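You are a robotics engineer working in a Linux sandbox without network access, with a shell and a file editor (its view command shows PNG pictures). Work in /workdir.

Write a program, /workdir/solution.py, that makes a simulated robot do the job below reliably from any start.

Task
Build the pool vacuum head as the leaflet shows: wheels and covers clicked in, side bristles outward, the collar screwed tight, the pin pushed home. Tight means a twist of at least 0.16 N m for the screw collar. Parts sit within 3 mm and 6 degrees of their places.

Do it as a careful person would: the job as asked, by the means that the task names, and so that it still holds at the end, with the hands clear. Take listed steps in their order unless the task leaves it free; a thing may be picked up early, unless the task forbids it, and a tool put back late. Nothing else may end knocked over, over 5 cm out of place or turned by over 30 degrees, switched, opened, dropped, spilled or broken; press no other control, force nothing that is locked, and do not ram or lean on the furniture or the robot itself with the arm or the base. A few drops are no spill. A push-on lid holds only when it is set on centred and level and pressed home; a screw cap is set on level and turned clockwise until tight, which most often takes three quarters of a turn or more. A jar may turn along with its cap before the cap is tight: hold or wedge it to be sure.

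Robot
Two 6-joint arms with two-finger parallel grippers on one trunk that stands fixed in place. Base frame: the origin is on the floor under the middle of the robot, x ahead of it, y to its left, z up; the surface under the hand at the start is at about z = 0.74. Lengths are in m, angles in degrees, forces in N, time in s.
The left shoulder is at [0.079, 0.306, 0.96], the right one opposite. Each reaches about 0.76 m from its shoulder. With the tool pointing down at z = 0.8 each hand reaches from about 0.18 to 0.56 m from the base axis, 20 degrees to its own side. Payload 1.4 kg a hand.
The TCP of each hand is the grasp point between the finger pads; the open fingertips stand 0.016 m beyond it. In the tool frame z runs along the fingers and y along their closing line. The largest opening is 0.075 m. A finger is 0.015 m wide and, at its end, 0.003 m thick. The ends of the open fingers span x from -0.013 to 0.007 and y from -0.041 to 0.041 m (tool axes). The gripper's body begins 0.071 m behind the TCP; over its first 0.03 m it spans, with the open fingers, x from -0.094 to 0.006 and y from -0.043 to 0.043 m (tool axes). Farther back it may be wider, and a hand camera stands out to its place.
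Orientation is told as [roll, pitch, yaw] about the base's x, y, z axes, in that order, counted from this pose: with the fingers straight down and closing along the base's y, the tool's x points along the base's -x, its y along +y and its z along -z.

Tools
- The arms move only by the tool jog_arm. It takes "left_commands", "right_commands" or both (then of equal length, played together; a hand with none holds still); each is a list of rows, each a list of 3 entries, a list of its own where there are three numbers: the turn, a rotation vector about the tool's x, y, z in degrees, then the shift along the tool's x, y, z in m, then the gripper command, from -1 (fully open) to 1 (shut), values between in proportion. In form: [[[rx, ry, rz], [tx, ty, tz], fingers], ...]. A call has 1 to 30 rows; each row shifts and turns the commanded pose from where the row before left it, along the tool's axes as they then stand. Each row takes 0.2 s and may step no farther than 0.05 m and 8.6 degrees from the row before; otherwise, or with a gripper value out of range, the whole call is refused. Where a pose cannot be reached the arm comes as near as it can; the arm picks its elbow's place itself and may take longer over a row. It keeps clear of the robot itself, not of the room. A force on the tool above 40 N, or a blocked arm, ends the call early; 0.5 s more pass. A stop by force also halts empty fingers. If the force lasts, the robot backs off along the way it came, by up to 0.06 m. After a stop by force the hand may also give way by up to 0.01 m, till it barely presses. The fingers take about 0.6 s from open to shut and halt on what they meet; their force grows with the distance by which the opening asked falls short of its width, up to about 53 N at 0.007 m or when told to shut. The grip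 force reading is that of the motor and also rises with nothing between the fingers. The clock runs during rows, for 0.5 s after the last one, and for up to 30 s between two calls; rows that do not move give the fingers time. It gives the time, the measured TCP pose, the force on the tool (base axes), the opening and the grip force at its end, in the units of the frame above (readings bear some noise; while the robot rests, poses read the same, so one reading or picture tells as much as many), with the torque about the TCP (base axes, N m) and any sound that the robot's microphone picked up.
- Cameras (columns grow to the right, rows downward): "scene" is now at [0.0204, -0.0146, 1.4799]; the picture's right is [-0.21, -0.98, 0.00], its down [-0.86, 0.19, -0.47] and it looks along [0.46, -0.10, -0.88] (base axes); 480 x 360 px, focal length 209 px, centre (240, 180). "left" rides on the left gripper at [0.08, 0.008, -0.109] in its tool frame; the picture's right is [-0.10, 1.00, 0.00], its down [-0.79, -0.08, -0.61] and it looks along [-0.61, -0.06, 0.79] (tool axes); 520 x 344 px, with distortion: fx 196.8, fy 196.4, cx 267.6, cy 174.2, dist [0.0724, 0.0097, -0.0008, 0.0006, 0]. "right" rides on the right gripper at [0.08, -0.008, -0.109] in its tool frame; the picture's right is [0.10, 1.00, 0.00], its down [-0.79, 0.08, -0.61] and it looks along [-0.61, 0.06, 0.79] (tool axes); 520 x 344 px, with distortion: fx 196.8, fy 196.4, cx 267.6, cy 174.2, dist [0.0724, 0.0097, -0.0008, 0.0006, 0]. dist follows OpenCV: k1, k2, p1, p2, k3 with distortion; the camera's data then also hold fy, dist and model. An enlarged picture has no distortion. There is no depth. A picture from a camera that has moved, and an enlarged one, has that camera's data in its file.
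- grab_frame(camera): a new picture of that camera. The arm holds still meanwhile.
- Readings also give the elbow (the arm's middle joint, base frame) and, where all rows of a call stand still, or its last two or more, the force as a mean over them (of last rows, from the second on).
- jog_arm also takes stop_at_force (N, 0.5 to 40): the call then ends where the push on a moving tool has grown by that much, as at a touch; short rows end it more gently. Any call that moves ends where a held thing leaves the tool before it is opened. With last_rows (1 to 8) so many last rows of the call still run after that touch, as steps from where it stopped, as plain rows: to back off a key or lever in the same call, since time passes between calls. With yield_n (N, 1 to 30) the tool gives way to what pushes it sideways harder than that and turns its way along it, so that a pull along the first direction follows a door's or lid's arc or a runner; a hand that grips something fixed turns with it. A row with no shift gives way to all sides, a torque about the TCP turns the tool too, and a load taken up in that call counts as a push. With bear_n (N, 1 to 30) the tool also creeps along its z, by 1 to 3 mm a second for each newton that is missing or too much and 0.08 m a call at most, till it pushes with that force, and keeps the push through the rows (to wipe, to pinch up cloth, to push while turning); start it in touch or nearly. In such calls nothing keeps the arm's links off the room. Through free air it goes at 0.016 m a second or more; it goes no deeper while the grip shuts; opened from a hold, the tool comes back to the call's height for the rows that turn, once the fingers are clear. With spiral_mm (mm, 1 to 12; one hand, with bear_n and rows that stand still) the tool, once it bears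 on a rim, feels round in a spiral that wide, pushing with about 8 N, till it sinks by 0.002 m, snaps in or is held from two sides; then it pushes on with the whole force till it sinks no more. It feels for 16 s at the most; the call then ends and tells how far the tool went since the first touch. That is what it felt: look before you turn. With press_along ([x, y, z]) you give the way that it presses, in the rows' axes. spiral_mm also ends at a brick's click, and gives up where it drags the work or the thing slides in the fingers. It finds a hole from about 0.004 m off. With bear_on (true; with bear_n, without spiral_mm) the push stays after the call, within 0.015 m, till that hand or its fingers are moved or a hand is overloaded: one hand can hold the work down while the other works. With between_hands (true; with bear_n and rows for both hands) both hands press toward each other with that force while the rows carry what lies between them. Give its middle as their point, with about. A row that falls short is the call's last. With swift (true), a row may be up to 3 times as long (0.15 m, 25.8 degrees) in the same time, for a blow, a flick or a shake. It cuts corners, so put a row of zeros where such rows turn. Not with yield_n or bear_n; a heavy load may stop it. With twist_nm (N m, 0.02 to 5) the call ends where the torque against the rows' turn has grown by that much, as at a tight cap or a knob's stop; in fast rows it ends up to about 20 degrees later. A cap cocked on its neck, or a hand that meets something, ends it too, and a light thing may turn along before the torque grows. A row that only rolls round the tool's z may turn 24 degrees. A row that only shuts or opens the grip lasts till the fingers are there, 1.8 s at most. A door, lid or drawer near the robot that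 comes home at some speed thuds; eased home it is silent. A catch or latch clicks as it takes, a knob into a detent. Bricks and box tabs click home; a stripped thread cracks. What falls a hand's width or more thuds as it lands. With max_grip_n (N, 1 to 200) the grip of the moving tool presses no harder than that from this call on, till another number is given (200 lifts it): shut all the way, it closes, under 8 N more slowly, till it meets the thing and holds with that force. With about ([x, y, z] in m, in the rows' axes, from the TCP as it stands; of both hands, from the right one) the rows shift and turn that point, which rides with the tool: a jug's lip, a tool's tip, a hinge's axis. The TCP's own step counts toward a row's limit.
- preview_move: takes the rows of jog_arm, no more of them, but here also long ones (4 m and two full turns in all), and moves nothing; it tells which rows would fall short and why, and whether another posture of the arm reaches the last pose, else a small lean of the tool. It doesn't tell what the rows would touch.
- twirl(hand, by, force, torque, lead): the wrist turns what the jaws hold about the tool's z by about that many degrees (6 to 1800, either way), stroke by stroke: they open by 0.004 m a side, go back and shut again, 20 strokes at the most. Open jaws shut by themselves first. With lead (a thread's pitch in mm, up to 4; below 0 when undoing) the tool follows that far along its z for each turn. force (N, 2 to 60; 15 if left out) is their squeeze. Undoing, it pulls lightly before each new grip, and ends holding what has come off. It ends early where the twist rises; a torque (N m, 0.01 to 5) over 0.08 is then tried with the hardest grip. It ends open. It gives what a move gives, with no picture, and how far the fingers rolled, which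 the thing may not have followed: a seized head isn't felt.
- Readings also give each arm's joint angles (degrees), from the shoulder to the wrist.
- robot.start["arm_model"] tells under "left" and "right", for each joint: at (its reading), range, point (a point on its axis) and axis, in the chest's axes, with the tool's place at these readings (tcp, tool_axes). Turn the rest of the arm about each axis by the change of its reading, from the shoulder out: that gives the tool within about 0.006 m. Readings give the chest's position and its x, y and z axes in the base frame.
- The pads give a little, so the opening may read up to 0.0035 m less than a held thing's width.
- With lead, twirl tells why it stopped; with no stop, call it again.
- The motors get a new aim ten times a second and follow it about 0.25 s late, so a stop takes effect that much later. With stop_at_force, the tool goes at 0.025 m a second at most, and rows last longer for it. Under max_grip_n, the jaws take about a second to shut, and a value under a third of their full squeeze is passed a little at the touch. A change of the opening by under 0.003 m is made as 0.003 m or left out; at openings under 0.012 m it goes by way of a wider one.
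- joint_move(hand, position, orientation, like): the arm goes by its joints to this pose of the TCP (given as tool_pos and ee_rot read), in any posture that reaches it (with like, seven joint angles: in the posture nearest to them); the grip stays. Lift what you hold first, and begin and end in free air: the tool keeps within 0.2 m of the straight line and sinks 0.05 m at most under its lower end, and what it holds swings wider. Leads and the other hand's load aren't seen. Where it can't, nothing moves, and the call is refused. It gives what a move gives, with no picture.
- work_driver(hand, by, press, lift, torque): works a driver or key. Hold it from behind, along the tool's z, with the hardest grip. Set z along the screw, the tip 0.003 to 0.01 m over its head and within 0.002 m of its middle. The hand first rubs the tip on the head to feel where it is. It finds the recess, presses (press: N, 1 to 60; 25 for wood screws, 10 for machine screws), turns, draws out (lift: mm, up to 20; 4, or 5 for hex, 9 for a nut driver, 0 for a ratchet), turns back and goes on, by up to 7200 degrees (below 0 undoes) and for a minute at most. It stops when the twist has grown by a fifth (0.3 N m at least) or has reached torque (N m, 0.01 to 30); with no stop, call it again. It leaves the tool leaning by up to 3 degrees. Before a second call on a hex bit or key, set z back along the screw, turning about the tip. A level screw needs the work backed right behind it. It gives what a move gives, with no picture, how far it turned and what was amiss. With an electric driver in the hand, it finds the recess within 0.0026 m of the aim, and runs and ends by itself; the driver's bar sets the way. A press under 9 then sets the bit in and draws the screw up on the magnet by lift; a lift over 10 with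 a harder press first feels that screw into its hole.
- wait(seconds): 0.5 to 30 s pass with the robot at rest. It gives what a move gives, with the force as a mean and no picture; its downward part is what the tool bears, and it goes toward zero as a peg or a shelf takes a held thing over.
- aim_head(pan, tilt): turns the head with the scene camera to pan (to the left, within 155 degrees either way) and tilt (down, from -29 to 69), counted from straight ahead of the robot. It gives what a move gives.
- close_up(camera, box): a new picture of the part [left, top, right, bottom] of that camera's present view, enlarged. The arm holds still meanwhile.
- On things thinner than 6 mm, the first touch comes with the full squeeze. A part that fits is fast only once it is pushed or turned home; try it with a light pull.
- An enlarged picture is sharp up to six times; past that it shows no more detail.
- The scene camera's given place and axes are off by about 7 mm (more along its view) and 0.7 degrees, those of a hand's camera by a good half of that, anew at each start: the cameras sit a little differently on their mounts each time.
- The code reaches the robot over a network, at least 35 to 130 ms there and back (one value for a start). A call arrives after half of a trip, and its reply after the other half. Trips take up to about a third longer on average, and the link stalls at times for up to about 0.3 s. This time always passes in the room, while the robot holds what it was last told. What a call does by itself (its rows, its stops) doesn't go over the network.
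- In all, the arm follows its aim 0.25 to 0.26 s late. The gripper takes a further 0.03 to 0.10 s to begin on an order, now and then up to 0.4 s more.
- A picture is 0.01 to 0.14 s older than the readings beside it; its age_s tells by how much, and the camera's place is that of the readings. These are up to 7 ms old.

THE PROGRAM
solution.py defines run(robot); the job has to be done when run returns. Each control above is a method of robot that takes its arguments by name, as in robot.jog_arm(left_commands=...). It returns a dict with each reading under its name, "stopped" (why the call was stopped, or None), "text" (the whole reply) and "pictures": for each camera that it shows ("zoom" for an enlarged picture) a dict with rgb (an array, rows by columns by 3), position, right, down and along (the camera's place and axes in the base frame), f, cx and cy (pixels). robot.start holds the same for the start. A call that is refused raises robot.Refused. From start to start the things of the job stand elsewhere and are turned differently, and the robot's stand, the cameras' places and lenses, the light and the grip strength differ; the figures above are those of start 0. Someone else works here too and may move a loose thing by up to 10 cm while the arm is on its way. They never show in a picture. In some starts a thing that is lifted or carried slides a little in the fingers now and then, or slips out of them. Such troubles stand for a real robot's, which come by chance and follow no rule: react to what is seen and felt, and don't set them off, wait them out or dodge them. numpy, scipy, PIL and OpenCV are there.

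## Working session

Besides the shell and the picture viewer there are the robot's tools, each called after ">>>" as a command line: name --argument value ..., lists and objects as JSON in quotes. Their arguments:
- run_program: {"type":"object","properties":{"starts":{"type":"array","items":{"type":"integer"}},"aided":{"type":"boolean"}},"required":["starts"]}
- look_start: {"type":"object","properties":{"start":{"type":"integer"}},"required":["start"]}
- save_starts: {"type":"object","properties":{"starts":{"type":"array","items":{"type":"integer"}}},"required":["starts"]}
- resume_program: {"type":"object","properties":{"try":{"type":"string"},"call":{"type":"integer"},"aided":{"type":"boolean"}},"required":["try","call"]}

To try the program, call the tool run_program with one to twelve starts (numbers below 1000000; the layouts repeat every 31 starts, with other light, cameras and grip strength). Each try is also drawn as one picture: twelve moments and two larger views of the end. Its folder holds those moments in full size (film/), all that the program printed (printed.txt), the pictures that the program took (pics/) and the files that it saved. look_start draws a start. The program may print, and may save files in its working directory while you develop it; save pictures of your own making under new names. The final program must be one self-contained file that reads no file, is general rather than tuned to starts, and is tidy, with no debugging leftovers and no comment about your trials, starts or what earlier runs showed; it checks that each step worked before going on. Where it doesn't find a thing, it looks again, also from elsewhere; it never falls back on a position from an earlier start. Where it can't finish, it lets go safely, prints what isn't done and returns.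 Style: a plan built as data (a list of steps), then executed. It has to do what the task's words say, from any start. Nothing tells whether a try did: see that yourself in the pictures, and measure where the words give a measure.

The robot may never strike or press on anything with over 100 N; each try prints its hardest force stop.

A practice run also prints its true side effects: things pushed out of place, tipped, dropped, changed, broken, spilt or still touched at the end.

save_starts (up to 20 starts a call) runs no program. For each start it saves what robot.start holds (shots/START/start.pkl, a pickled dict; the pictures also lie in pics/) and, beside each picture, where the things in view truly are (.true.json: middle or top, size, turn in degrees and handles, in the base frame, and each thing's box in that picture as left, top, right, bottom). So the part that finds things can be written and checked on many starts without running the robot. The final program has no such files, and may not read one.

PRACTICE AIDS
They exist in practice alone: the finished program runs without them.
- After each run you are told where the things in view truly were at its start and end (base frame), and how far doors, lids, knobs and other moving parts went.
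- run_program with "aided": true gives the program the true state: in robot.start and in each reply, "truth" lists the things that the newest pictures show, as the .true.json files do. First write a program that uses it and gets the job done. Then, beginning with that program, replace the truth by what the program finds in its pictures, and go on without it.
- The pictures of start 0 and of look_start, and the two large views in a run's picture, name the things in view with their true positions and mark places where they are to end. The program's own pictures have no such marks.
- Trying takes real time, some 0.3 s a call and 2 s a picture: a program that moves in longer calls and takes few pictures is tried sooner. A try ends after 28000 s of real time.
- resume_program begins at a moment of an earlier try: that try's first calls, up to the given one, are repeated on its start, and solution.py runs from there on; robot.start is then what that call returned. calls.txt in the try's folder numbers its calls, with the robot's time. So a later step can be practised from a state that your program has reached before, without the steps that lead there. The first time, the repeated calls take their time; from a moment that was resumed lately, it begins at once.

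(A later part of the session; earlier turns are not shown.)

```bash
cd /workdir; sed -n 1,300p src/g_job.py
```

```text
# ---------------------------------------------------------------- the work

class Worker:
    """Moves one arm at a time, and knows what it holds."""

    def __init__(self, robot):
        self.robot, self.bench = robot, Bench(robot)
        self.arms = [Arm(robot, 'left'), Arm(robot, 'right')]
        self.arm, self.kind, self.hold, self.clarity, self.fallen = None, None, None, 0.0, None

    # -- getting about

    def hand(self):
        """The hand and what it holds, as they hide things from its camera."""
        return [(hand_shape(self.arm.opening), self.arm.T)] + ([(self.kind.shape, self.held())] if self.hold else [])

    def held(self):
        return self.arm.T @ inv(self.hold.tool)

    def carry(self, kind, hold=None):
        self.kind, self.hold, self.clarity = kind, hold, 0.0
        self.bench.carried, self.arm.load = kind, kind.weight if kind else 0.0

    def travel(self, goal):
        """Goes up, over all that is in the way, and down to the goal."""
        arm = self.arm
        load = apply(inv(self.hold.tool), cloud(self.kind.shape, 12 * MM)) if self.hold else np.zeros((0, 3))
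        start, via, end = way_over(arm, goal, Relief(self.bench.airspace()), load)
        if norm(offset(arm.T, arm.calibration.pose(start))[:3]) > 5 * MM:
            arm.line(arm.calibration.pose(start))
        arm.follow([via, end], 5 * DEG)
        if norm(offset(arm.calibration.pose(end), goal)[:3]) > 5 * MM:
            arm.line(goal)

    def park(self):
        if self.arm:
            self.travel(self.arm.calibration.pose(PARKED))

    def use(self, arm):
        if arm is not self.arm:
            self.park()
            self.arm = arm
        arm.resume()

    # -- getting ready

    def clear_view(self):
        for arm in self.arms:
            arm.resume()
            raised = arm.calibration.joints(shifted(arm.T, UP * max(0, 1.0 - arm.T[2, 3])))
            arm.follow([raised, np.r_[-60 * DEG, PARKED[1:]], PARKED], 6 * DEG)

    def survey(self):
        self.park()
        self.bench.overview()

    def find_fingers(self):
        """Corrects the camera's place on the hand by the outline of the fingers."""
        arm, fits = self.arm, []
        for width in (0.025, 0.055):
            arm.open(width)
            pic, fingers = arm.picture(apply(arm.T, np.array([0, 0, -5 * MM])), 2.7), finger_shape(arm.opening)
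            pic.T, along = arm.mount, arm.mount[:3, 2]
            pic.maps['dark'] = ramp(pic.image.max(2), 84, 43)
            starts = search(fingers, 'dark', [pose(along * d * MM) for d in (-5, 0, 5)], pic, (), 0.012, along)
            T, quality = max((fit(fingers, T, [pic], belief(4, 0.4), (), (3, 2, 1, 0.5), pose()) for _, T in starts),
                             key=lambda f: f[1])
            dev_fit('fingers', arm.side, quality, T, pic, fingers, ())  # DEV
            if quality > 0.5:
                fits.append(offset(pose(), T))
        arm.open(WIDEST)
        if fits:
            arm.mount = inv(moved(pose(), np.mean(fits, 0))) @ arm.mount
        return bool(fits)

    def calibrate(self, arm):
        """Learns where the tool truly is from views of the deck in many postures."""
        self.use(arm)
        relief, deck = Relief(self.bench.airspace()), self.bench.deck
        side = np.sign(arm.chain.root[1])
        points = [apply(deck, np.array([0, y * side, 0])) for y in (0.11, 0.02, -0.06)]
        fingers_found, tried = False, []
        for _ in range(16):
            close = len(arm.calibration.views) >= 3
            distances = np.array((0.22, 0.27) if close else (0.27, 0.33)) + 0.08 * self.bench.missing(FORK)
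            found = [viewpoints(arm, p, distances, relief, 0.03 if close else 0.06) for p in points]
            tools, q = (np.concatenate(x) for x in zip(*found))
            gaps = [np.linalg.norm((q - other) * [1.5, 1.5, 1, 1, 1.5, 0.5], axis=1) for other in tried]
            best = np.min(gaps, 0).argmax() if tried else reach_cost(arm, tools, [0 * UP]).argmin()
            tried.append(q[best])
            self.travel(tools[best])
            fingers_found = fingers_found or self.find_fingers()
            pics = [arm.picture(), arm.picture(apply(arm.T, np.array([0.01, 0, 0.09])), 1.8)]
            T, quality = self.bench.sight_deck(pics, self.hand(), 0.025 if close else 0.055)
            note('calib', '%.2f' % quality, offset(arm.T, deck @ inv(T) @ arm.T) / np.repeat([MM, DEG], 3))  # DEV
            if fingers_found and quality > 0.38:
                arm.calibration.learn(arm.q, arm.strain, deck @ inv(T) @ arm.T)
            if len(arm.calibration.views) >= 10:
                return
        if len(arm.calibration.views) < 5:
            raise Trouble('the hand camera does not make out the deck')

    # -- looking for parts

    def unseen(self):
        return [kind for kind in PARTS if self.bench.missing(kind) > 0]

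    def go_to_view(self, point, distances=(0.28, 0.34), unlike=()):
        """Brings a hand's camera to where it looks down at that point of the table, from another side than in those
        pictures; False if neither gets there."""
        point, relief, options = np.r_[point[:2], TABLE], Relief(self.bench.airspace()), []
        for arm in [self.arm] if self.hold else self.arms:
            tools = viewpoints(arm, point, distances, relief)[0]
            rays = tools[:, :3, :3] @ SIGHT
            costs = 8 * (1 + rays[:, 2]) + reach_cost(arm, tools, [0 * UP]) / 2 + (arm is not self.arm)
            for pic in unlike:
                costs += 30 * np.maximum(0, rays @ unit(point - pic.T[:3, 3]) - 0.78) + 2 * (arm is not self.arm)
            options += [(cost, arm, tool) for cost, tool in zip(costs, tools) if np.isfinite(cost)]
        if options:
            _, arm, tool = min(options, key=lambda o: o[0])
            self.use(arm)
            if not self.hold:
                arm.prepare(WIDEST)
            self.travel(tool)
        return bool(options)

    def find_fallen(self, kind, around):
        """Looks there for a part that may lie in any way and on anything."""
        if self.go_to_view(around):
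            for T in self.bench.suspects(kind, self.arm.picture(), self.hand())[:2]:
                views = []
                for _ in range(3):
                    if self.go_to_view(T[:3, 3], (0.21, 0.25, 0.3), [wide for wide, _ in views]):
                        views.append((self.arm.picture(), self.arm.picture(T[:3, 3], 2.0 if kind is FORK else 2.8)))
                dev_views(self, kind, T, views)  # DEV
                if views and self.bench.identify(kind, T[:3, 3], views):
                    return

    def sweep(self):
        """Looks over the table with the hands' cameras till all parts are found, first behind the tall things."""
        bench = self.bench
        eye = np.array(self.robot.start['pictures']['scene']['position'])
        shadows = [t.T[:3, 3] + 0.07 * unit((t.T[:3, 3] - eye) * [1, 1, 0]) for t in bench.loose if t.kind is FORK]
        places = [bench.middle + [x, y, 0] for x, y in (
            (0.17, -0.2), (0.17, -0.42), (-0.08, -0.48), (-0.08, -0.26), (0.17, 0.0),
            (0.17, 0.2), (0.17, 0.42), (-0.08, 0.48), (-0.08, 0.26), (-0.12, 0.0))]
        for point in shadows + places:
            if self.unseen() and self.go_to_view(point):
                bench.survey(self.arm.picture(), self.hand(), 0.17, around=pose(point))
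                note('sweep', point, [k.name for k in self.unseen()])  # DEV
        for point in [bench.middle + [0, 0.1, 0], bench.middle - [0, 0.1, 0]] + places:
            for kind in self.unseen():
                self.find_fallen(kind, point)

    # -- taking a part

    def take(self, route, thing):
        kind, bench, near = route.kind, self.bench, None
        for _ in range(4):
            cost, arm, hold, tool = route.pick(thing, near)
            if not np.isfinite(cost):
                raise Trouble(f'the {kind.name} is out of reach')
            above = shifted(tool, UP * max(0.04, kind.top(thing.T) + 0.045 - tool[2, 3]))
            if near and arm is near[0] and apart(tool, near[1]) < 0.03 and angle(tool[:3, :3].T @ near[1][:3, :3]) < 0.35:
                break
            self.use(arm)
            roomy = Relief(bench.obstacles(thing)).gap(placed(above, finger_cloud(WIDEST)), 2) > 5 * MM
            arm.prepare(WIDEST if roomy else hold.width + 18 * MM)
            self.travel(above)
            self.inspect(thing, True)
            near = arm, tool
        note('take', kind.name, arm.side, '%.1f' % cost, 'at', thing.T[:3, 3] * 1e3, 'w', hold.width, 'q', arm.calibration.joints(tool) / DEG)  # DEV
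        grasp = inv(thing.T) @ tool
        arm.prepare(hold.width + 18 * MM)
        arm.line(shifted(tool, UP * (above[2, 3] - tool[2, 3] - 0.02)))
        self.inspect(thing)
        arm.line(thing.T @ grasp)
        self.inspect(thing)
        arm.trim(thing.T @ grasp, FINGERTIPS, kind.aim * MM)
        arm.shut(kind.squeeze)
        note('grip', arm.opening * 1e3, hold.width * 1e3, arm.reply[arm.side + '_grasp_force'])  # DEV
        if not -4.5 * MM < arm.opening - hold.width < 2.5 * MM:
            arm.open(hold.width + 18 * MM)
            raise Trouble(f'the fingers did not shut on the {kind.name} as they should')
        bench.loose.remove(thing)
        twin = min((thing.T @ pose(R=S) for S in kind.same), key=lambda T: angle((inv(T @ hold.tool) @ tool)[:3, :3]))
        grasp = inv(twin) @ arm.T
        self.carry(kind, replace(hold, tool=grasp @ pose([0, apply(inv(grasp) @ hold.tool, FINGERTIPS)[1], 0])))
        arm.line(shifted(arm.T, UP * 0.025))
        self.sight_held()

    def inspect(self, thing, rough=False):
        if not self.bench.inspect(self.arm, thing, rough):
            self.bench.loose.remove(thing)
            self.bench.mistaken.append((thing.kind, thing.T))
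            raise Lost(f'the {thing.kind.name} is not where it was')

    def check_grip(self):
        if self.hold and self.arm.opening < self.hold.width - 6 * MM:
            self.fallen = self.kind, self.held()[:3, 3]
            self.carry(None)
            raise Lost(f'the {self.fallen[0].name} has slipped out of the fingers')

    def sight_held(self, pic=None, others=()):
        """Measures how the part sits in the fingers, and looks farther if it seems to have slid."""
        self.check_grip()
        kind, arm, T, tips = self.kind, self.arm, self.held(), self.arm.T @ pose(FINGERTIPS)
        pic = pic or arm.picture(T[:3, 3], kind.zoom)
        others, info = self.hand()[:1] + list(others), belief((2, 1, 2), (1.5, 4, 1.5), arm.T[:3, :3])
        line = self.hold.tool[:3, 1]
        square = turn_onto((line * (abs(line) > 0.17)) @ self.hold.tool[:3, :3], [0, 1, 0])
        best = measure(kind.shape, T, [pic], info, others, tips @ pose(R=square) @ inv(tips) @ T)
        if best[1] < max(0.3, 0.8 * self.clarity):
            for turn in (0, -7, 7, -15, 15, -25, 25)[:1 if kind is WHEEL else 7]:
                starts = [tips @ pose([x, 0, z], ry(turn * DEG)) @ inv(tips) @ T
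                          for x, z in grid([0, -5, 5], [0, -5, 5, 10]) * MM]
                start = Outline(kind.shape, starts[0], [pic], others).best(starts, info, 2.5, 1)[0]
                found = fit(kind.shape, start, [pic], info, others, (1.5, 0.6))
                best = found if found[1] > best[1] + 0.06 else best
        dev_fit('held', kind.name, best[1], best[0], pic, kind.shape, others)  # DEV
        d = offset(inv(arm.T) @ T, inv(arm.T) @ best[0]) / np.repeat([MM, DEG], 3)  # DEV
        if abs(d).max() > 1 or not self.clarity or best[1] < 0.8 * self.clarity: note('held', '%.2f' % best[1], d, 'w %.1f' % (arm.opening * 1e3))  # DEV
        self.hold, self.clarity = replace(self.hold, tool=inv(best[0]) @ arm.T), best[1]

    def let_go(self):
        arm, width = self.arm, self.hold.width
        self.carry(None)
        arm.relax()
        arm.open(width + 14 * MM)
        arm.rise(0.04)

    def set_down(self, tool):
        arm, kind = self.arm, self.kind
        part = tool @ inv(self.hold.tool)
        self.travel(shifted(tool, UP * 0.018))
        self.sight_held()
        arm.line(shifted(part @ self.hold.tool, -UP * 2 * MM), learn=False)
        T = kind.settled(self.held())
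        self.bench.loose.append(Thing(kind, kind.lying(T[:3, :3], *T[:2, 3], 0), askew=T[2, 2] < 0.2 and kind is not WHEEL))
        self.let_go()

    def put_down(self):
        route = Route(self.bench, self.arms, self.kind, self.kind.seats[0])
        self.set_down(route.place(self.arm, self.hold, afresh=True)[0])

    def put_aside(self, thing, clear_of):
        route = Route(self.bench, self.arms, thing.kind, thing.kind.seats[0], clear_of)
        self.take(route, thing)
        self.set_down(route.place(self.arm, self.hold, afresh=True)[0])

    def draw_nearer(self, thing):
        """Draws a part that lies far out over the table with the tips of the shut fingers."""
        arm, tool, pull = best_pull(self.arms, thing, Relief(self.bench.obstacles(thing)))
        note('pull', arm.side, thing.T[:3, 3] * 1e3, tool[:3, 3] * 1e3, pull * 1e3, arm.calibration.joints(tool) / DEG)  # DEV
        self.use(arm)
        arm.prepare(0)
        self.travel(shifted(tool, UP * 0.025))
        arm.line(tool, learn=False)
        try:
            arm.load = -3.0
            arm.line(shifted(tool, pull), 2 * DEG, learn=False)
        finally:
            arm.load = 0.0
        arm.relax()
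        arm.rise(0.04)
        self.bench.loose.remove(thing)
        self.survey()
        self.sweep()

    def make_room(self, route, thing):
        """For a part that neither hand gets at: puts aside what is in the way, or else draws the part nearer."""
        bench = self.bench
        if self.go_to_view(thing.T[:3, 3], (0.2, 0.26, 0.32)):
            self.inspect(thing, True)
        if np.isfinite(route.pick(thing)[0]):
            return
        for other in sorted(bench.loose, key=lambda t: apart(t.T, thing.T)):
            if other is not thing and other.kind in PARTS and (other.kind is FORK or apart(other.T, thing.T) < 0.17):
                bench.loose.remove(other)
                cost = Route(bench, self.arms, route.kind, route.seat).pick(thing)[0]
                bench.loose.append(other)
                if np.isfinite(cost):
                    return self.put_aside(other, thing.T)
        self.draw_nearer(thing)

    # -- at the deck

    def sight_seat(self, reach=0.0):
        """Measures the deck, which may be off by `reach`, and the held part together; gives the enlarged picture."""
        self.check_grip()
        arm, bench = self.arm, self.bench
        close = (self.held()[:3, 3], self.kind.zoom) if self.hold else (apply(arm.T, np.array([0, 0, 0.03])), 1.9)
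        pics = [arm.picture(*close)]
        T, quality = (bench.deck, 0) if reach else bench.glimpse_deck(pics[0], self.hand())
        for reach in (max(reach, 6 * MM), 55 * MM):
            if quality < 0.37:
                pics = pics if len(pics) > 1 else [arm.picture(), *pics]
                T, quality = max((T, quality), bench.sight_deck(pics, self.hand(), reach), key=lambda f: f[1])
```

```bash
cd /workdir; sed -n 301,546p src/g_job.py; cat src/h_steps.py
```

```text
        d = offset(bench.deck, T) / np.repeat([MM, DEG], 3)  # DEV
        if abs(d).max() > 2.5 or quality < 0.4: note('deck', '%.2f' % quality, d)  # DEV
        if quality < 0.28:
            raise Lost('the deck is not where it was')
        bench.deck = T
        if self.hold:
            self.sight_held(pics[-1], bench.assembly())
        return pics[-1]

    def reach_on_deck(self, arm, tool, width, above=0.03):
        """Takes the empty hand down to a pose in the deck's frame."""
        self.use(arm)
        arm.prepare(width)
        self.travel(shifted(self.bench.deck @ tool, UP * above))
        self.sight_seat(12 * MM)
        arm.line(shifted(self.bench.deck @ tool, UP * 0.012))
        self.sight_seat()
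        arm.trim(shifted(self.bench.deck @ tool, UP * 0.012), FINGERTIPS, 1.5 * MM)
        arm.line(self.bench.deck @ tool)
        self.sight_seat()

    def sight_fitted(self, part):
        """Where a fitted part is in the deck's frame."""
        kind, bench, pic = part.kind, self.bench, self.sight_seat(12 * MM)
        T, others = bench.deck @ part.T, self.hand() + bench.assembly(part)
        info = belief(0.4 + 3 * abs(np.array(kind.inward)), 3, bench.deck[:3, :3])
        starts = [shifted(T, -bench.deck[:3, :3] @ kind.inward * d * MM) for d in np.arange(0, kind.proud, 4)]
        guided = max((measure(kind.shape, start, [pic], info, others) for start in starts), key=lambda f: f[1])
        free = measure(kind.shape, guided[0], [pic], belief(6, 6), others)
        T, quality = free if free[1] > guided[1] + 0.12 else guided
        dev_fit('seated', kind.name, quality, T, pic, kind.shape, others, bench.deck @ part.T)  # DEV
        note('SEATED', kind.name, '%.2f %.2f' % (guided[1], free[1]), offset(part.T, inv(bench.deck) @ T) / np.repeat([MM, DEG], 3), offset(part.T, inv(bench.deck) @ free[0])[:3] / MM, self.arm.sounds)  # DEV
        if quality < 0.22:
            bench.fitted.remove(part)
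            raise Lost(f'the {kind.name} is not in its seat')
        return inv(bench.deck) @ T

    def tamp(self, part, high):
        """Presses a part home with the fingertips, harder and harder till it clicks."""
        kind, bench, tip = part.kind, self.bench, np.array([7, 0, 16]) * MM
        top = [0, 0, kind.top(part.T) - part.T[2, 3] + max(3, high) * MM]
        holds = [Pinch(pose(top, rz(h * DEG) @ ry(-a * DEG) @ DOWN) @ pose(-tip), 12 * MM, 0, True)
                 for h in (90, 270) for a in (5, 15, 25, 35)]
        arm, (tool,) = best_hold(self.arms, self.arm, [bench.deck @ pose(part.T[:3, 3])], holds, Relief(bench.obstacles()))
        tool = inv(bench.deck) @ tool
        self.reach_on_deck(arm, shifted(tool, UP * 4 * MM), 12 * MM)
        arm.trim(bench.deck @ shifted(tool, UP * 4 * MM), tip, 1.2 * MM)
        arm.line(bench.deck @ shifted(tool, -UP * 6 * MM), learn=False)
        with suppress(Halted):
            for force in (15, 24, 31, 38, 46)[:5 if kind.clicks else 2]:
                if not self.clicked():
                    arm.press(-UP * force, tip)
                    note('tamp', force, np.array(arm.reply[arm.side + '_wrist_force']), (apply(inv(bench.deck) @ arm.T, tip) - apply(tool, tip)) / MM)  # DEV
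        arm.relax()
        arm.rise(0.04)

    def clicked(self):
        return any(arm.sounds.rfind('snap') > arm.sounds.rfind('pop') for arm in self.arms)

    def hush(self):
        for arm in self.arms:
            arm.sounds = ''


class Seating:
    """Brings the held part through its gates into its seat. Lengths are in mm, along the deck's axes.

    One big joint drives the part in, as that keeps its line best; others steer it beforehand. What the camera
    tells is a little off, so it keeps odds on where the opening truly is, and betters them with every try."""
    OFFSETS = np.linspace(-5, 5, 51)

    def __init__(self, worker, seat, tool):
        self.worker, self.arm, self.kind, self.bench = worker, worker.arm, worker.kind, worker.bench
        self.inward = np.array(self.kind.inward, float)
        self.across = np.eye(3)[self.inward == 0]
        self.seated = pose(seat[:3, 3], (inv(self.bench.deck) @ tool @ inv(worker.hold.tool))[:3, :3])
        self.nose = self.inward @ self.seated[:3, :3] * self.kind.nose * MM
        self.joints = ([1, 3, 4] if self.inward[2] else [0, 1, 3]) + [5] * bool(self.kind.period)
        self.driver, self.farther = np.arange(6) == self.joints[0], self.kind.farther
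        radii = np.hypot(*np.meshgrid(self.OFFSETS, self.OFFSETS))
        self.odds = np.exp(-0.5 * (radii / 0.7) ** 2) + 0.03 * np.exp(-0.5 * (radii / 2) ** 2)

    def ray(self):
        return unit((inv(self.worker.hold.tool) - self.arm.mount)[:3, 3]) @ (inv(self.arm.T) @ self.bench.deck)[:3, :3]

    def tip(self):
        return apply(inv(self.worker.hold.tool), self.nose)

    def way(self):
        return self.bench.deck[:3, :3] @ self.inward

    def goal(self, before, aim=(0, 0)):
        away = np.dot(aim, self.across) + self.farther * self.ray() - before * self.inward
        return self.bench.deck @ shifted(self.seated, away * MM) @ self.worker.hold.tool

    def drive(self, distance, q):
        """The driver's turn that takes the nose inward by that distance."""
        return self.driver * distance * MM / (self.way() @ self.arm.chain.jacobian(q, self.tip())[:3, self.joints[0]])

    def standing(self):
        """How far the nose is before the seat, how far it is off to the sides, and the part's tilt."""
        part = inv(self.bench.deck) @ self.worker.held()
        miss = (apply(part, self.nose) - apply(self.seated, self.nose)) / MM - self.farther * self.ray()
        axis = (part @ inv(self.seated))[:3, :3] @ self.inward
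        return -miss @ self.inward, self.across @ miss, norm(np.cross(axis, self.inward))

    def look(self, reach=0.0):
        self.worker.sight_seat(reach)
        note('standing', '%.1f' % self.standing()[0], self.standing()[1], rotvec((inv(self.bench.deck) @ self.worker.held() @ inv(self.seated))[:3, :3]) / DEG)  # DEV

    def next_gate(self):
        before, _, tilt = self.standing()
        return next((gate for gate in self.kind.gates if before + 22 * tilt > gate[0] - 2.2), None)

    def chances(self, play, offsets):
        return ndtr((play - abs(self.OFFSETS - offsets)) / 0.3)

    def best_aim(self, gate):
        A, B = (self.chances(play, self.OFFSETS[:, None]) for play in gate[1:])
        return self.OFFSETS[list(np.unravel_index((A @ self.odds @ B).argmax(), A.shape))]

    def approach(self):
        """Sights the seat from over the whole assembly."""
        hover = self.goal(self.kind.gates[0][0] + 8)
        bottom = self.kind.bottom(hover @ inv(self.worker.hold.tool))
        self.worker.travel(shifted(hover, UP * max(0.01, self.bench.top() + 0.012 - bottom)))
        self.arm.resume()
        self.look(12 * MM)

    def set_out(self, gate):
        """Goes, with all joints, to where a stroke leads into the gate with the part level."""
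        q = self.arm.calibration.joints(self.goal(gate[0]))
        self.arm.line(self.arm.calibration.pose(q - self.drive(8, q)))
        self.look(6 * MM)

    def line_up(self, gate, aim):
        room, leeway = (6.5, 2.5) if gate is self.kind.gates[0] else (4.5, 1.4)
        tolerance = np.where(self.driver, leeway, np.clip(0.35 * min(gate[1:]), 0.22, 0.8)) * MM
        self.arm.trim(self.goal(gate[0], aim), self.tip(), tolerance, self.joints, self.drive(room, self.arm.q))

    def stroke(self, before):
        turns = self.arm.corrections(self.goal(before), self.tip(), self.joints)[0]
        with suppress(Halted):
            self.arm.follow(self.arm.q + turns * self.driver, 0.6 * DEG, self.driver, learn=False)

    def slide(self, before, aim=(0, 0)):
        with suppress(Halted):
            self.arm.line(self.goal(before, aim), 1.5 * DEG, learn=False)

    def insist(self):
        """A light push, under which a part that has landed on a lead-in slides on."""
        self.arm.press(self.way() * 3.5, self.tip(), self.way() * 3 * MM, 4)
        self.arm.relax(2)

    def try_gate(self, gate):
        before, _, tilt = self.standing()
        if before > gate[0] + 14 or tilt > 2.2 * DEG and gate is self.kind.gates[0]:
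            self.set_out(gate)
        aim = self.best_aim(gate)
        self.line_up(gate, aim)
        if min(gate[1:]) < 1:
            self.look()
            self.line_up(gate, aim)
        self.stroke(gate[0] - 8)
        self.look()
        if self.next_gate() is gate:
            note('INSIST')  # DEV
            self.insist()
            self.look()
        if self.next_gate() is gate:
            self.missed(gate, aim)
        note('GATE', gate[0], 'aim', aim, 'BLOCKED farther %.1f' % self.farther if self.next_gate() is gate else 'passed')  # DEV

    def missed(self, gate, aim):
        """Learns from a part that rests on the rim of a gate: how far off that is, and where the opening is not."""
        slope = self.ray() @ self.inward
        self.farther -= 0.5 * np.clip(self.standing()[0] - gate[0], -3, 3) * slope / (slope ** 2 + 0.05)
        for at in (aim, self.standing()[1]):
            self.odds *= 1 - 0.55 * np.outer(*map(self.chances, gate[1:], at))

    def push_home(self):
        kind, arm = self.kind, self.arm
        with suppress(Halted):
            if self.standing()[0] > kind.short + 4:
                self.slide(kind.short)
                self.look()  # DEV
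            left = max(0, self.standing()[0] - kind.short)
            for force in kind.pushes:
                if not self.worker.clicked():
                    arm.press(self.way() * force, self.tip(), self.way() * left * MM)
                    note('press', force, np.array(arm.reply[arm.side + '_wrist_force']))  # DEV
                left = 0

    def through(self):
        return self.next_gate() is None or self.worker.clicked()

    def run(self):
        self.approach()
        try:
            self.set_out(self.kind.gates[0])
            for _ in range(self.kind.tries):
                if not self.through():
                    self.try_gate(self.next_gate())
            if not self.through():
                raise Trouble(f'the {self.kind.name} does not go in')
            self.push_home()
        except Trouble:
            self.worker.check_grip()
            self.slide(self.kind.gates[0][0] + 10)
            raise
        self.worker.check_grip()
        self.bench.fitted.append(Thing(self.kind, self.seated))
        self.worker.let_go()


class PinSeating(Seating):
    """The pin goes in level. No single joint takes it far along its line, so that only brings its tip to the hole."""

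    def next_gate(self):
        return self.kind.gates[0] if self.standing()[0] > 25.5 else None

    def try_gate(self, gate):
        aim = self.best_aim(gate)
        self.line_up(gate, aim)
        self.look()
        self.line_up(gate, aim)
        self.stroke(gate[0] - 2)
        self.look()  # DEV
        self.slide(19)
        self.look()
        note('GATE', gate[0], 'aim', aim, 'BLOCKED' if self.next_gate() else 'passed')  # DEV
        if self.next_gate():
            self.missed(gate, aim)
            self.set_out(gate)

    def push_home(self):
        """Held lightly, the pin follows its holes and does not jam."""
        for squeeze in (6, 12, 20):
            if self.standing()[0] > self.kind.short + 3:
                self.arm.shut(squeeze)
                self.slide(self.kind.short - 1)
                self.look()
                note('light', squeeze, self.arm.reply[self.arm.side + '_grasp_force'])  # DEV


SEATINGS = {PIN: PinSeating}


# ---------------------------------------------------------------- the steps

class Job(Worker):
    def get_ready(self):
        if self.bench.deck is None:
            self.clear_view()
        self.survey()
        note('missing', [k.name for k in self.unseen()])  # DEV
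        for arm in self.arms[::-1]:
            if len(arm.calibration.views) < 5:
                self.calibrate(arm)
        self.sweep()

    def free_seat(self, kind):
        """Of the seats that are still empty, the one farthest from the parts."""
        bench = self.bench
        middle = np.mean([t.T for t in bench.loose if t.kind is kind] or [bench.deck], 0)
        seats = [S for S in kind.seats if not any(t.kind is kind and apart(t.T, S) < 0.01 for t in bench.fitted)]
        return max(seats, key=lambda S: apart(bench.deck @ S, middle))

    def fetch(self, kind, seat):
        """Takes one of the loose parts of that kind, and gives its route."""
        for _ in range(4):
            route, things = Route(self.bench, self.arms, kind, seat), [t for t in self.bench.loose if t.kind is kind]
            things = [t for t in things if t.askew] or things
            if not things:
                raise Lost(f'no {kind.name} is in sight')
            thing = route.choose(things)
            if np.isfinite(route.pick(thing)[0]):
                self.take(route, thing)
                return route
            self.make_room(route, thing)
        raise Trouble(f'the {kind.name} is out of reach')

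    def bring(self, kind):
        """Brings one part of that kind to a seat, if need be by way of the table."""
        if self.hold and self.kind is not kind:
            self.put_down()
        seat, afresh = self.free_seat(kind), bool(self.hold)
        route = Route(self.bench, self.arms, kind, seat) if self.hold else self.fetch(kind, seat)
        for _ in range(6):
            tool, at_seat = route.place(self.arm, self.hold, afresh)
            note('place', at_seat, tool[:3, 3] * 1e3, 'q', self.arm.calibration.joints(tool) / DEG)  # DEV
            if at_seat:
                self.hush()
                return SEATINGS.get(kind, Seating)(self, seat, tool).run()
            self.set_down(tool)
            self.take(route, self.bench.loose[-1])
            afresh = False
        raise Trouble(f'the {kind.name} could not be brought to its seat')

    def mount(self, kind, count):
        """Sees to it that so many parts of that kind are home, going by the last one's click or else by its looks."""
        bench = self.bench
        if sum(t.kind is kind for t in bench.fitted) < count:
            self.bring(kind)
        part = bench.fitted[-1]
        for _ in range(3):
            if kind.clicks and self.clicked():
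                return
            T = self.sight_fitted(part)
            miss, inward = offset(part.T, T), np.array(kind.inward)
            high, aside = -miss[:3] @ inward / MM, norm(np.cross(miss[:3], inward)) / MM
            askew = aside > 1.8 or norm(np.cross(miss[3:], inward)) > 5 * DEG
            if askew and kind is not PIN or high > (kind.gates[-1][0] - 2.2 if len(kind.pushes) > 1 else kind.proud):
                bench.fitted.remove(part)
                bench.loose.append(Thing(kind, bench.deck @ T, askew=True))
                raise Trouble(f'the {kind.name} is not in its seat')
            if high < kind.proud and not kind.clicks:
                return
            self.tamp(part, high)
        raise Trouble(f'the {kind.name} does not go home')

    def squeeze_pin(self):
        """Squeezes the pin home, with one finger on its head and one behind the post that stops it."""
        bench = self.bench
        grip = pinches((55, -12.5, 42), 61, [0], [39])[0].tool
        arm = min(self.arms, key=lambda a: reach_cost(a, (bench.deck @ grip)[None], [0 * UP])[0] + (a is not self.arm))
        self.reach_on_deck(arm, grip, WIDEST, 0.04)
        note('squeeze at', offset(grip, inv(bench.deck) @ arm.T) / np.repeat([MM, DEG], 3), np.array(arm.reply[arm.side + '_wrist_force']))  # DEV
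        arm.line(bench.deck @ shifted(grip, [0, 7 * MM, 0]), 1.5 * DEG, learn=False)
        for force in (8, 30):
            arm.shut(force)
            note('squeeze', force, 'w %.1f' % (arm.opening * 1e3), arm.reply[arm.side + '_grasp_force'])  # DEV
        home = 51.5 * MM < arm.opening < 55 * MM
        arm.open(WIDEST)
        arm.rise(0.04)
        if not home:
            raise Trouble('the pin does not go home')

    def screw_collar(self):
        """Turns the collar clockwise, stroke by stroke, till it is down and resists."""
        bench, collar = self.bench, self.bench.fitted[-1]
        poses = [bench.deck @ pose(collar.T[:3, 3] + UP * 4 * MM, rz(a * DEG)) for a in range(120, -121, -10)]
        arm, tools = best_hold(self.arms, self.arm, poses, COLLAR.pinches, Relief(bench.obstacles(collar)), (11, 9, 7))
        tools, width = inv(bench.deck) @ tools, COLLAR.pinches[0].width + 12 * MM
        self.reach_on_deck(arm, tools[0], width)
        for _ in range(30):
            arm.trim(bench.deck @ tools[0], FINGERTIPS, 1.5 * MM)
            arm.shut(COLLAR.squeeze)
            q0, d0 = arm.T, bench.deck  # DEV
            gripped, tight = abs(arm.opening - COLLAR.pinches[0].width) < 3 * MM, False
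            path = [arm.calibration.joints(bench.deck @ shifted(T, -UP * 3 * MM)) for T in tools]
            try:
                arm.follow(path[1:], 2.5 * DEG, learn=False, twist_nm=0.35)
            except Halted:
                tight = gripped and any(arm.resists(np.sign(path[-1] - path[0])[5]) for _ in range(3))
            note('stroke', _, tight, 'w %.1f' % (arm.opening * 1e3), offset(q0, arm.T) / np.repeat([MM, DEG], 3), np.round(arm.reply[arm.side + '_moment'], 2).tolist(), np.array(arm.reply[arm.side + '_wrist_force']))  # DEV
            arm.relax(2)
            arm.open(width)
            reached = np.argmin([angle((inv(bench.deck @ T) @ arm.T)[:3, :3]) for T in tools])
            arm.follow([arm.calibration.joints(bench.deck @ T) for T in tools[max(0, reached - 1)::-1]])
            high = (self.sight_fitted(collar) - collar.T)[2, 3]
            note('deck moved', offset(d0, bench.deck) / np.repeat([MM, DEG], 3))  # DEV
            if tight and high < 2 * MM:
                return arm.rise(0.04)
        raise Trouble('the collar does not get tight')

    def recover(self, trouble):
        """Gets the hand clear after a step has failed, and finds again what is lost."""
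        if self.arm:
            with suppress(Lost):
                self.check_grip()
            with suppress(Halted):
                if not self.hold:
                    self.arm.open(max(self.arm.opening, 0.03))
                self.arm.rise(max(0.01, min(0.06, TABLE + 0.16 - self.arm.T[2, 3])))
        fallen, self.fallen = self.fallen, None
        if fallen and trouble:
            self.find_fallen(*fallen)
        if trouble and self.bench.deck is not None and (self.unseen() or isinstance(trouble, Lost) and not fallen):
            self.survey()
            self.sweep()

    def attempt(self, action, *arguments):
        """Does a step, in several tries if need be; gives what is amiss if none succeeds."""
        trouble = None
        for _ in range(8):
            try:
                if trouble:
                    self.recover(trouble)
                return action(self, *arguments)
            except Exception as error:
                trouble = error
                note('TROUBLE', repr(error), '' if isinstance(error, Trouble) else __import__('traceback').format_exc())  # DEV
        return trouble

    def give_up(self):
        """Sets down what the hand holds, and takes the hands clear."""
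        with suppress(Trouble, self.robot.Refused):
            self.recover(None)
            if self.hold:
                self.put_down()
            self.park()


def plan():
    steps = [('find the parts and calibrate the arms', Job.get_ready)]
    for kind in PARTS:
        count = len(kind.seats)
        steps += [(f'fit the {kind.name}' + f' no. {n}' * (count > 1), Job.mount, kind, n) for n in range(1, count + 1)]
        steps += [('screw the collar tight', Job.screw_collar)] * (kind is COLLAR)
    return steps + [('push the pin home', Job.squeeze_pin), ('take the hands clear', Job.park)]


def run(robot):
    job, steps = Job(robot), plan()
    for i, (name, *step) in enumerate(steps):
        trouble = job.attempt(*step)
        if trouble:
            job.give_up()
            print(f'Could not {name}: {trouble}.')
            print('Not done:', '; '.join(step[0] for step in steps[i:-1]))
            return
    print('The vacuum head is built.')
```

```bash
cd /workdir; cat dev/x21.py; cat dev/hooks.py; cat tools/build.py
```

```text
RNG = np.random.default_rng(); DROPS = {}
_listen = Arm.listen
def listen(arm, reply):
    if reply.get('truth'): DEV['truth'] = reply['truth']
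    _listen(arm, reply)
Arm.listen = listen
_travel = Worker.travel
def travel(w, goal):
    if w.hold and DROPS.get(w.kind.name, 0) > 0 and w.hold.fits and not DEV.get('busy'):
        DROPS[w.kind.name] -= 1; arm, b = w.arm, w.bench; part = w.held(); DEV['busy'] = True
        rel = Relief(b.obstacles()); pts = cloud(w.kind.shape, 8 * MM)
        for _ in range(400):
            deck = RNG.random() < .55; f = RNG.random()
            p = apply(b.deck, np.array([RNG.uniform(-.08, .08), RNG.uniform(-.185, .185), 0])) if deck else part[:3, 3] * f + goal[:3, 3] * (1 - f)
            tilt = RNG.uniform(0, 20 if deck else 60) * DEG; a = RNG.uniform(0, 7)
            T = pose(p, rot(np.array([np.cos(a), np.sin(a), 0]) * tilt) @ rz(RNG.uniform(-1, 1)) @ part[:3, :3]); T = shifted(T, UP * (RNG.uniform(.015, .045) - rel.gap(apply(T, pts), 2)))
            tool = T @ w.hold.tool
            if T[2, 3] < .87 and np.isfinite(reach_cost(arm, tool[None], [0 * UP, .06 * UP])[0] + crowding_cost(tool[None], w.hold.width, rel)[0]): break
        try: _travel(w, tool)
        finally: DEV['busy'] = False
        note('DROP', w.kind.name, deck, T[:3, 3] * 1e3, 'tilt %.0f' % (tilt / DEG)); width = w.hold.width
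        arm.open(width + 8 * MM); arm.open(width + 8 * MM); arm.shut(30); w.check_grip()
    return _travel(w, goal)
Worker.travel = travel
_identify = Bench.identify
def identify(b, kind, point, views):
    ok = _identify(b, kind, point, views); T = b.loose[-1].T if ok else pose(point)
    near = sorted((t for t in DEV.get('truth') or [] if isinstance(t, dict)), key=lambda t: norm(np.array(t.get('middle', t.get('top', [9, 9, 9]))) - T[:3, 3]))[:1]
    note('IDENT', kind.name, ok, T[:3, 3] * 1e3, 'up', np.round(T[2, :3], 2).tolist(), str(near)[:150]); return ok
Bench.identify = identify

class Rubbing(Seating):
    def insist(self):
        gate = self.next_gate(); side = self.bench.deck[:3, :3] @ self.across[np.argmin(gate[1:])]; arm = self.arm
        arm.press(self.way() * 2.5, self.tip(), self.way() * 2 * MM, 3)
        J = arm.chain.jacobian(arm.q, self.tip())[:3]; n = 56
        wave = np.sin(np.arange(n) * 2 * np.pi / 8) * np.linspace(.8, 3, n)
        arm.send(arm.aim + np.outer(wave, side @ J / STIFFNESS)); arm.relax(2)
class Spiral(Seating):
    def insist(self):
        arm = self.arm
        r = arm.robot.jog_arm(**{arm.side + '_commands': [[[0, 0, 0], [0, 0, 0], arm.fingers]] * 3}, bear_n=5, spiral_mm=2, press_along=list(self.way() @ arm.T[:3, :3]))
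        arm.take(r); note('SPIRAL', {k: str(v)[:200] for k, v in r.items() if not k.startswith(('left_', 'right_', 'chest', 'head', 'text', 'truth', 'pictures'))})
        arm.aim = arm.q + arm.lead(np.zeros(6), arm.q); arm.resume()
class ForkTrials:
    def __init__(s, w, seat, tool): s.a = w, seat, tool
    def run(s):
        for trial in range(9):
            self = (Seating, Rubbing, Spiral)[trial % 3](*s.a); note('TRIAL fork', trial); d0 = self.bench.deck; out = []; t0 = DEV['t']
            if trial % 3: self.odds = np.roll(self.odds, RNG.choice([-4, 4], 2), (0, 1))
            self.approach(); self.set_out(self.kind.gates[0])
            for _ in range(8):
                gate = self.next_gate()
                if gate is None:
                    self.push_home(); self.arm.relax(); self.look(); break
                self.try_gate(gate); out.append(int(gate[0]))
            note('RESULT fork', type(self).__name__, out, '%.1f' % self.standing()[0], self.standing()[1], 'deck', offset(d0, self.bench.deck)[[0, 1, 5]] / [MM, MM, DEG], DEV['t'] - t0)
            self.arm.rise(0.05)
        Seating(*s.a).run()
def run(robot):
    k = dev_claim('x21')
    if k % 5 == 2:
        SEATINGS[FORK] = ForkTrials; steps = [0, 5, 6, 7, 8, 19, 20, 21]
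    elif k % 5 in (0, 3):
        steps = [0, 5, 6, 7, 8, 9, 10]; DROPS.update(weight=5, cover=2)
    elif k % 5 == 1:
        steps = [0, 1, 2, 5, 6, 13, 15]; DROPS.update(wheel=2, weight=2, brush=1, ring=1)
    else:
        steps = [0, 5, 16, 17, 19, 20]; DROPS.update(weight=1, swivel=1, collar=1, fork=1, pin=1)
    print('group', k % 5); dev_run(robot, steps, go_on=True)


import pickle, time, traceback, os
np.set_printoptions(precision=1, suppress=True, linewidth=220)
DEV = dict(moves=[], fits=[], decks=[], t=0, n=0, keys=set(), log=None, calls=0)
def note(*a):
    if DEV['log'] is None: DEV['log'] = open('log.txt', 'w')
    print('%4d %5.0f' % (DEV['calls'], DEV['t']), *a, file=DEV['log'], flush=True)
def dev_reply(arm, r):
    DEV['t'] = r['time']
    new = set(r) - DEV['keys']; DEV['keys'] |= set(r)
    if new and len(new) < 6: note('KEYS', {k: str(r[k])[:150] for k in new})
    if r.get('stopped'): note('STOPPED', r['stopped'], '|', r['text'][:300].replace('\n', ' '))
def dev_move(arm, path, way, peak):
    DEV['moves'].append(dict(t=DEV['t'], side=arm.side, q0=path[0], goal=path[-1], q=arm.q, aim=peak, way=way, load=arm.load))
def dev_kick(arm, turns, start): DEV.setdefault('kicks', []).append(dict(t=DEV['t'], side=arm.side, turns=turns, got=arm.q - start, q=start, st=arm.friction.sticking.copy(), load=arm.load))
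def dev_pic(pic): return dict(jpg=cv2.imencode('.jpg', pic.rgb, [1, 95])[1], f=pic.f, c=pic.centre, cam=pic.T, d=pic.distance)
def dev_deck(bench, pics, hand, reach):
    w = DEV['w']; K = {id(k.shape): k.name for k in PARTS}
    DEV['decks'].append(dict(n=DEV['n'] + 1, t=DEV['t'], pics=[dev_pic(p) for p in pics], tool=hand[0][1], w=w.arm.opening, held=[(K[id(s)], T) for s, T in hand[1:]], reach=reach, deck=bench.deck, side=w.arm.side,
                             fitted=[(t.kind.name, t.T) for t in bench.fitted], q=w.arm.q, strain=w.arm.strain, mount=w.arm.mount, load=w.arm.load))
def dev_fit(stage, name, q, T, pic=None, shape=None, others=(), extra=None):
    if pic is None: return
    DEV['n'] += 1; os.makedirs('ov', exist_ok=True); im = pic.rgb.copy()
    for p in visible(shape, T, pic, others, 6)[1]: cv2.circle(im, tuple(np.round(p * 16).astype(int)), 8, (255, 0, 0), -1, cv2.LINE_AA, 4)
    cv2.putText(im, '%d %s %s %s' % (DEV['n'], stage, name, np.round(q, 2).tolist()), (3, 14), 0, .5, (0, 255, 0), 1)
    cv2.imwrite('ov/%03d_%s_%s.jpg' % (DEV['n'], stage, name), im[..., ::-1])
    if stage != 'deck': note('   fit', DEV['n'], stage, name, np.round(q, 2).tolist(), T[:3, 3] * 1e3)
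    if stage in ('inspect', 'held', 'seated'):
        DEV['fits'].append(dict(n=DEV['n'], stage=stage, name=name, q=q, T=T, jpg=cv2.imencode('.jpg', pic.rgb, [1, 93])[1], f=pic.f, c=pic.centre, cam=pic.T, tool=others[0][1], w=DEV['w'].arm.opening, deck=DEV['w'].bench.deck, extra=extra))
class Counting:
    def __init__(s, robot): s.r = robot; s.start = robot.start; s.Refused = robot.Refused
    def __getattr__(s, k):
        def f(**kw):
            DEV['calls'] += 1
            return getattr(s.r, k)(**kw)
        return f
def dev_state(w, name, step):
    S = dict(calls=DEV['calls'], step=step, arms=[{k: getattr(a, k) for k in ('aim', 'q', 'mount', 'fingers', 'load', 'opening', 'strain')} | dict(cal=a.calibration.values, views=a.calibration.views, fr=(a.friction.terms, a.friction.spread)) for a in w.arms],
             arm=w.arm and w.arm.side, deck=w.bench.deck, middle=w.bench.middle, loose=[(t.kind.name, t.T) for t in w.bench.loose], fitted=[(t.kind.name, t.T) for t in w.bench.fitted],
             start={k: v for k, v in DEV['start'].items() if k not in ('pictures', 'text', 'truth')} | dict(pictures={k: dict(v, rgb=v['rgb'].shape) for k, v in DEV['start']['pictures'].items()}))
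    os.makedirs('state', exist_ok=True); pickle.dump(S, open('state/%s.pkl' % name, 'wb')); note('STATE', name)
def dev_restore(robot, S):
    now = robot.start; st = S['start']; robot.start = DEV['start'] = dict(st, pictures={k: dict(v, rgb=np.zeros(v['rgb'], np.uint8)) for k, v in st['pictures'].items()})
    w = DEV['w'] = Job(robot); K = {k.name: k for k in PARTS + [TRAY, STAND]}
    for a, s in zip(w.arms, S['arms']):
        for k in ('aim', 'q', 'mount', 'fingers', 'load', 'opening', 'strain'): setattr(a, k, s[k])
        a.calibration.use(s['cal']); a.calibration.views = s['views']; a.friction.terms, a.friction.spread = s['fr']
        if a.side == S['arm']: w.arm = a
    b = w.bench; b.deck, b.middle = S['deck'], S['middle']; b.loose = [Thing(K[n], T) for n, T in S['loose']]; b.fitted = [Thing(K[n], T) for n, T in S['fitted']]
    DEV['calls'] = S['calls']; w.step = S['step']
    return w
def dev_save():
    pickle.dump(dict(moves=DEV['moves'], fits=DEV['fits'], decks=DEV['decks'], kicks=DEV.get('kicks'), views=DEV.get('views'), wides=DEV.get('wides')), open('data.pkl', 'wb'))
def dev_claim(tag):
    for k in range(99):
        try: os.close(os.open('/tmp/claim_%s_%d' % (tag, k), os.O_CREAT | os.O_EXCL)); return k
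        except FileExistsError: pass
def dev_run(robot, only=range(99), state=None, go_on=False):
    robot = Counting(robot); DEV['start'] = robot.start; t0 = time.time(); failed = []
    w = DEV['w'] = dev_restore(robot, state) if state else Job(robot)
    try:
        for i, (name, *step) in enumerate(plan()):
            if state and i <= state['step'] or i not in only or {18: 17, 20: 19}.get(i) in failed: continue
            note('STEP', i, name, 'real %.0f cpu %.0f' % (time.time() - t0, time.process_time()))
            trouble = w.attempt(*step)
            if trouble:
                print('FAILED', name, repr(trouble)); failed += [i] + [20] * (i == 19); w.give_up()
                if not go_on or i == 0: break
            dev_state(w, '%02d' % i, i); dev_save()
    except Exception as e:
        note(traceback.format_exc()); print(repr(e))
    dev_save()
def dev_views(w, kind, T, views):
    b = w.bench
    DEV.setdefault('views', []).append(dict(t=DEV['t'], name=kind.name, T=T, views=[[dev_pic(p) for p in v] for v in views], deck=b.deck, middle=b.middle, truth=DEV.get('truth'),
        fitted=[(t.kind.name, t.T) for t in b.fitted], loose=[(t.kind.name, t.T) for t in b.loose]))
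_suspects = Bench.suspects
def suspects(b, kind, pic, hand):
    DEV.setdefault('wides', []).append(dict(t=DEV['t'], name=kind.name, pic=dev_pic(pic), tool=hand[0][1], w=DEV['w'].arm.opening, deck=b.deck, middle=b.middle, truth=DEV.get('truth'),
        fitted=[(t.kind.name, t.T) for t in b.fitted], loose=[(t.kind.name, t.T) for t in b.loose]))
    return _suspects(b, kind, pic, hand)
Bench.suspects = suspects
"""build.py [main file] [state.pkl]: development build; build.py final: the clean one."""
import sys,glob,os,base64,re
os.chdir('/workdir')
src=''.join(open(f).read() for f in sorted(glob.glob('src/*.py')))
if sys.argv[1]=='final':
    src=''.join(l for l in src.splitlines(True) if not l.rstrip().endswith('# DEV'))
else:
    src+=open('dev/hooks.py').read()
    if len(sys.argv)>2: src+='STATE = pickle.loads(__import__("base64").b64decode(%r))\n'%base64.b64encode(open(sys.argv[2],'rb').read())
    src+=open(sys.argv[1]).read()
open('solution.py','w').write(src); compile(src,'solution.py','exec'); print(len(src.splitlines()),'lines')
```

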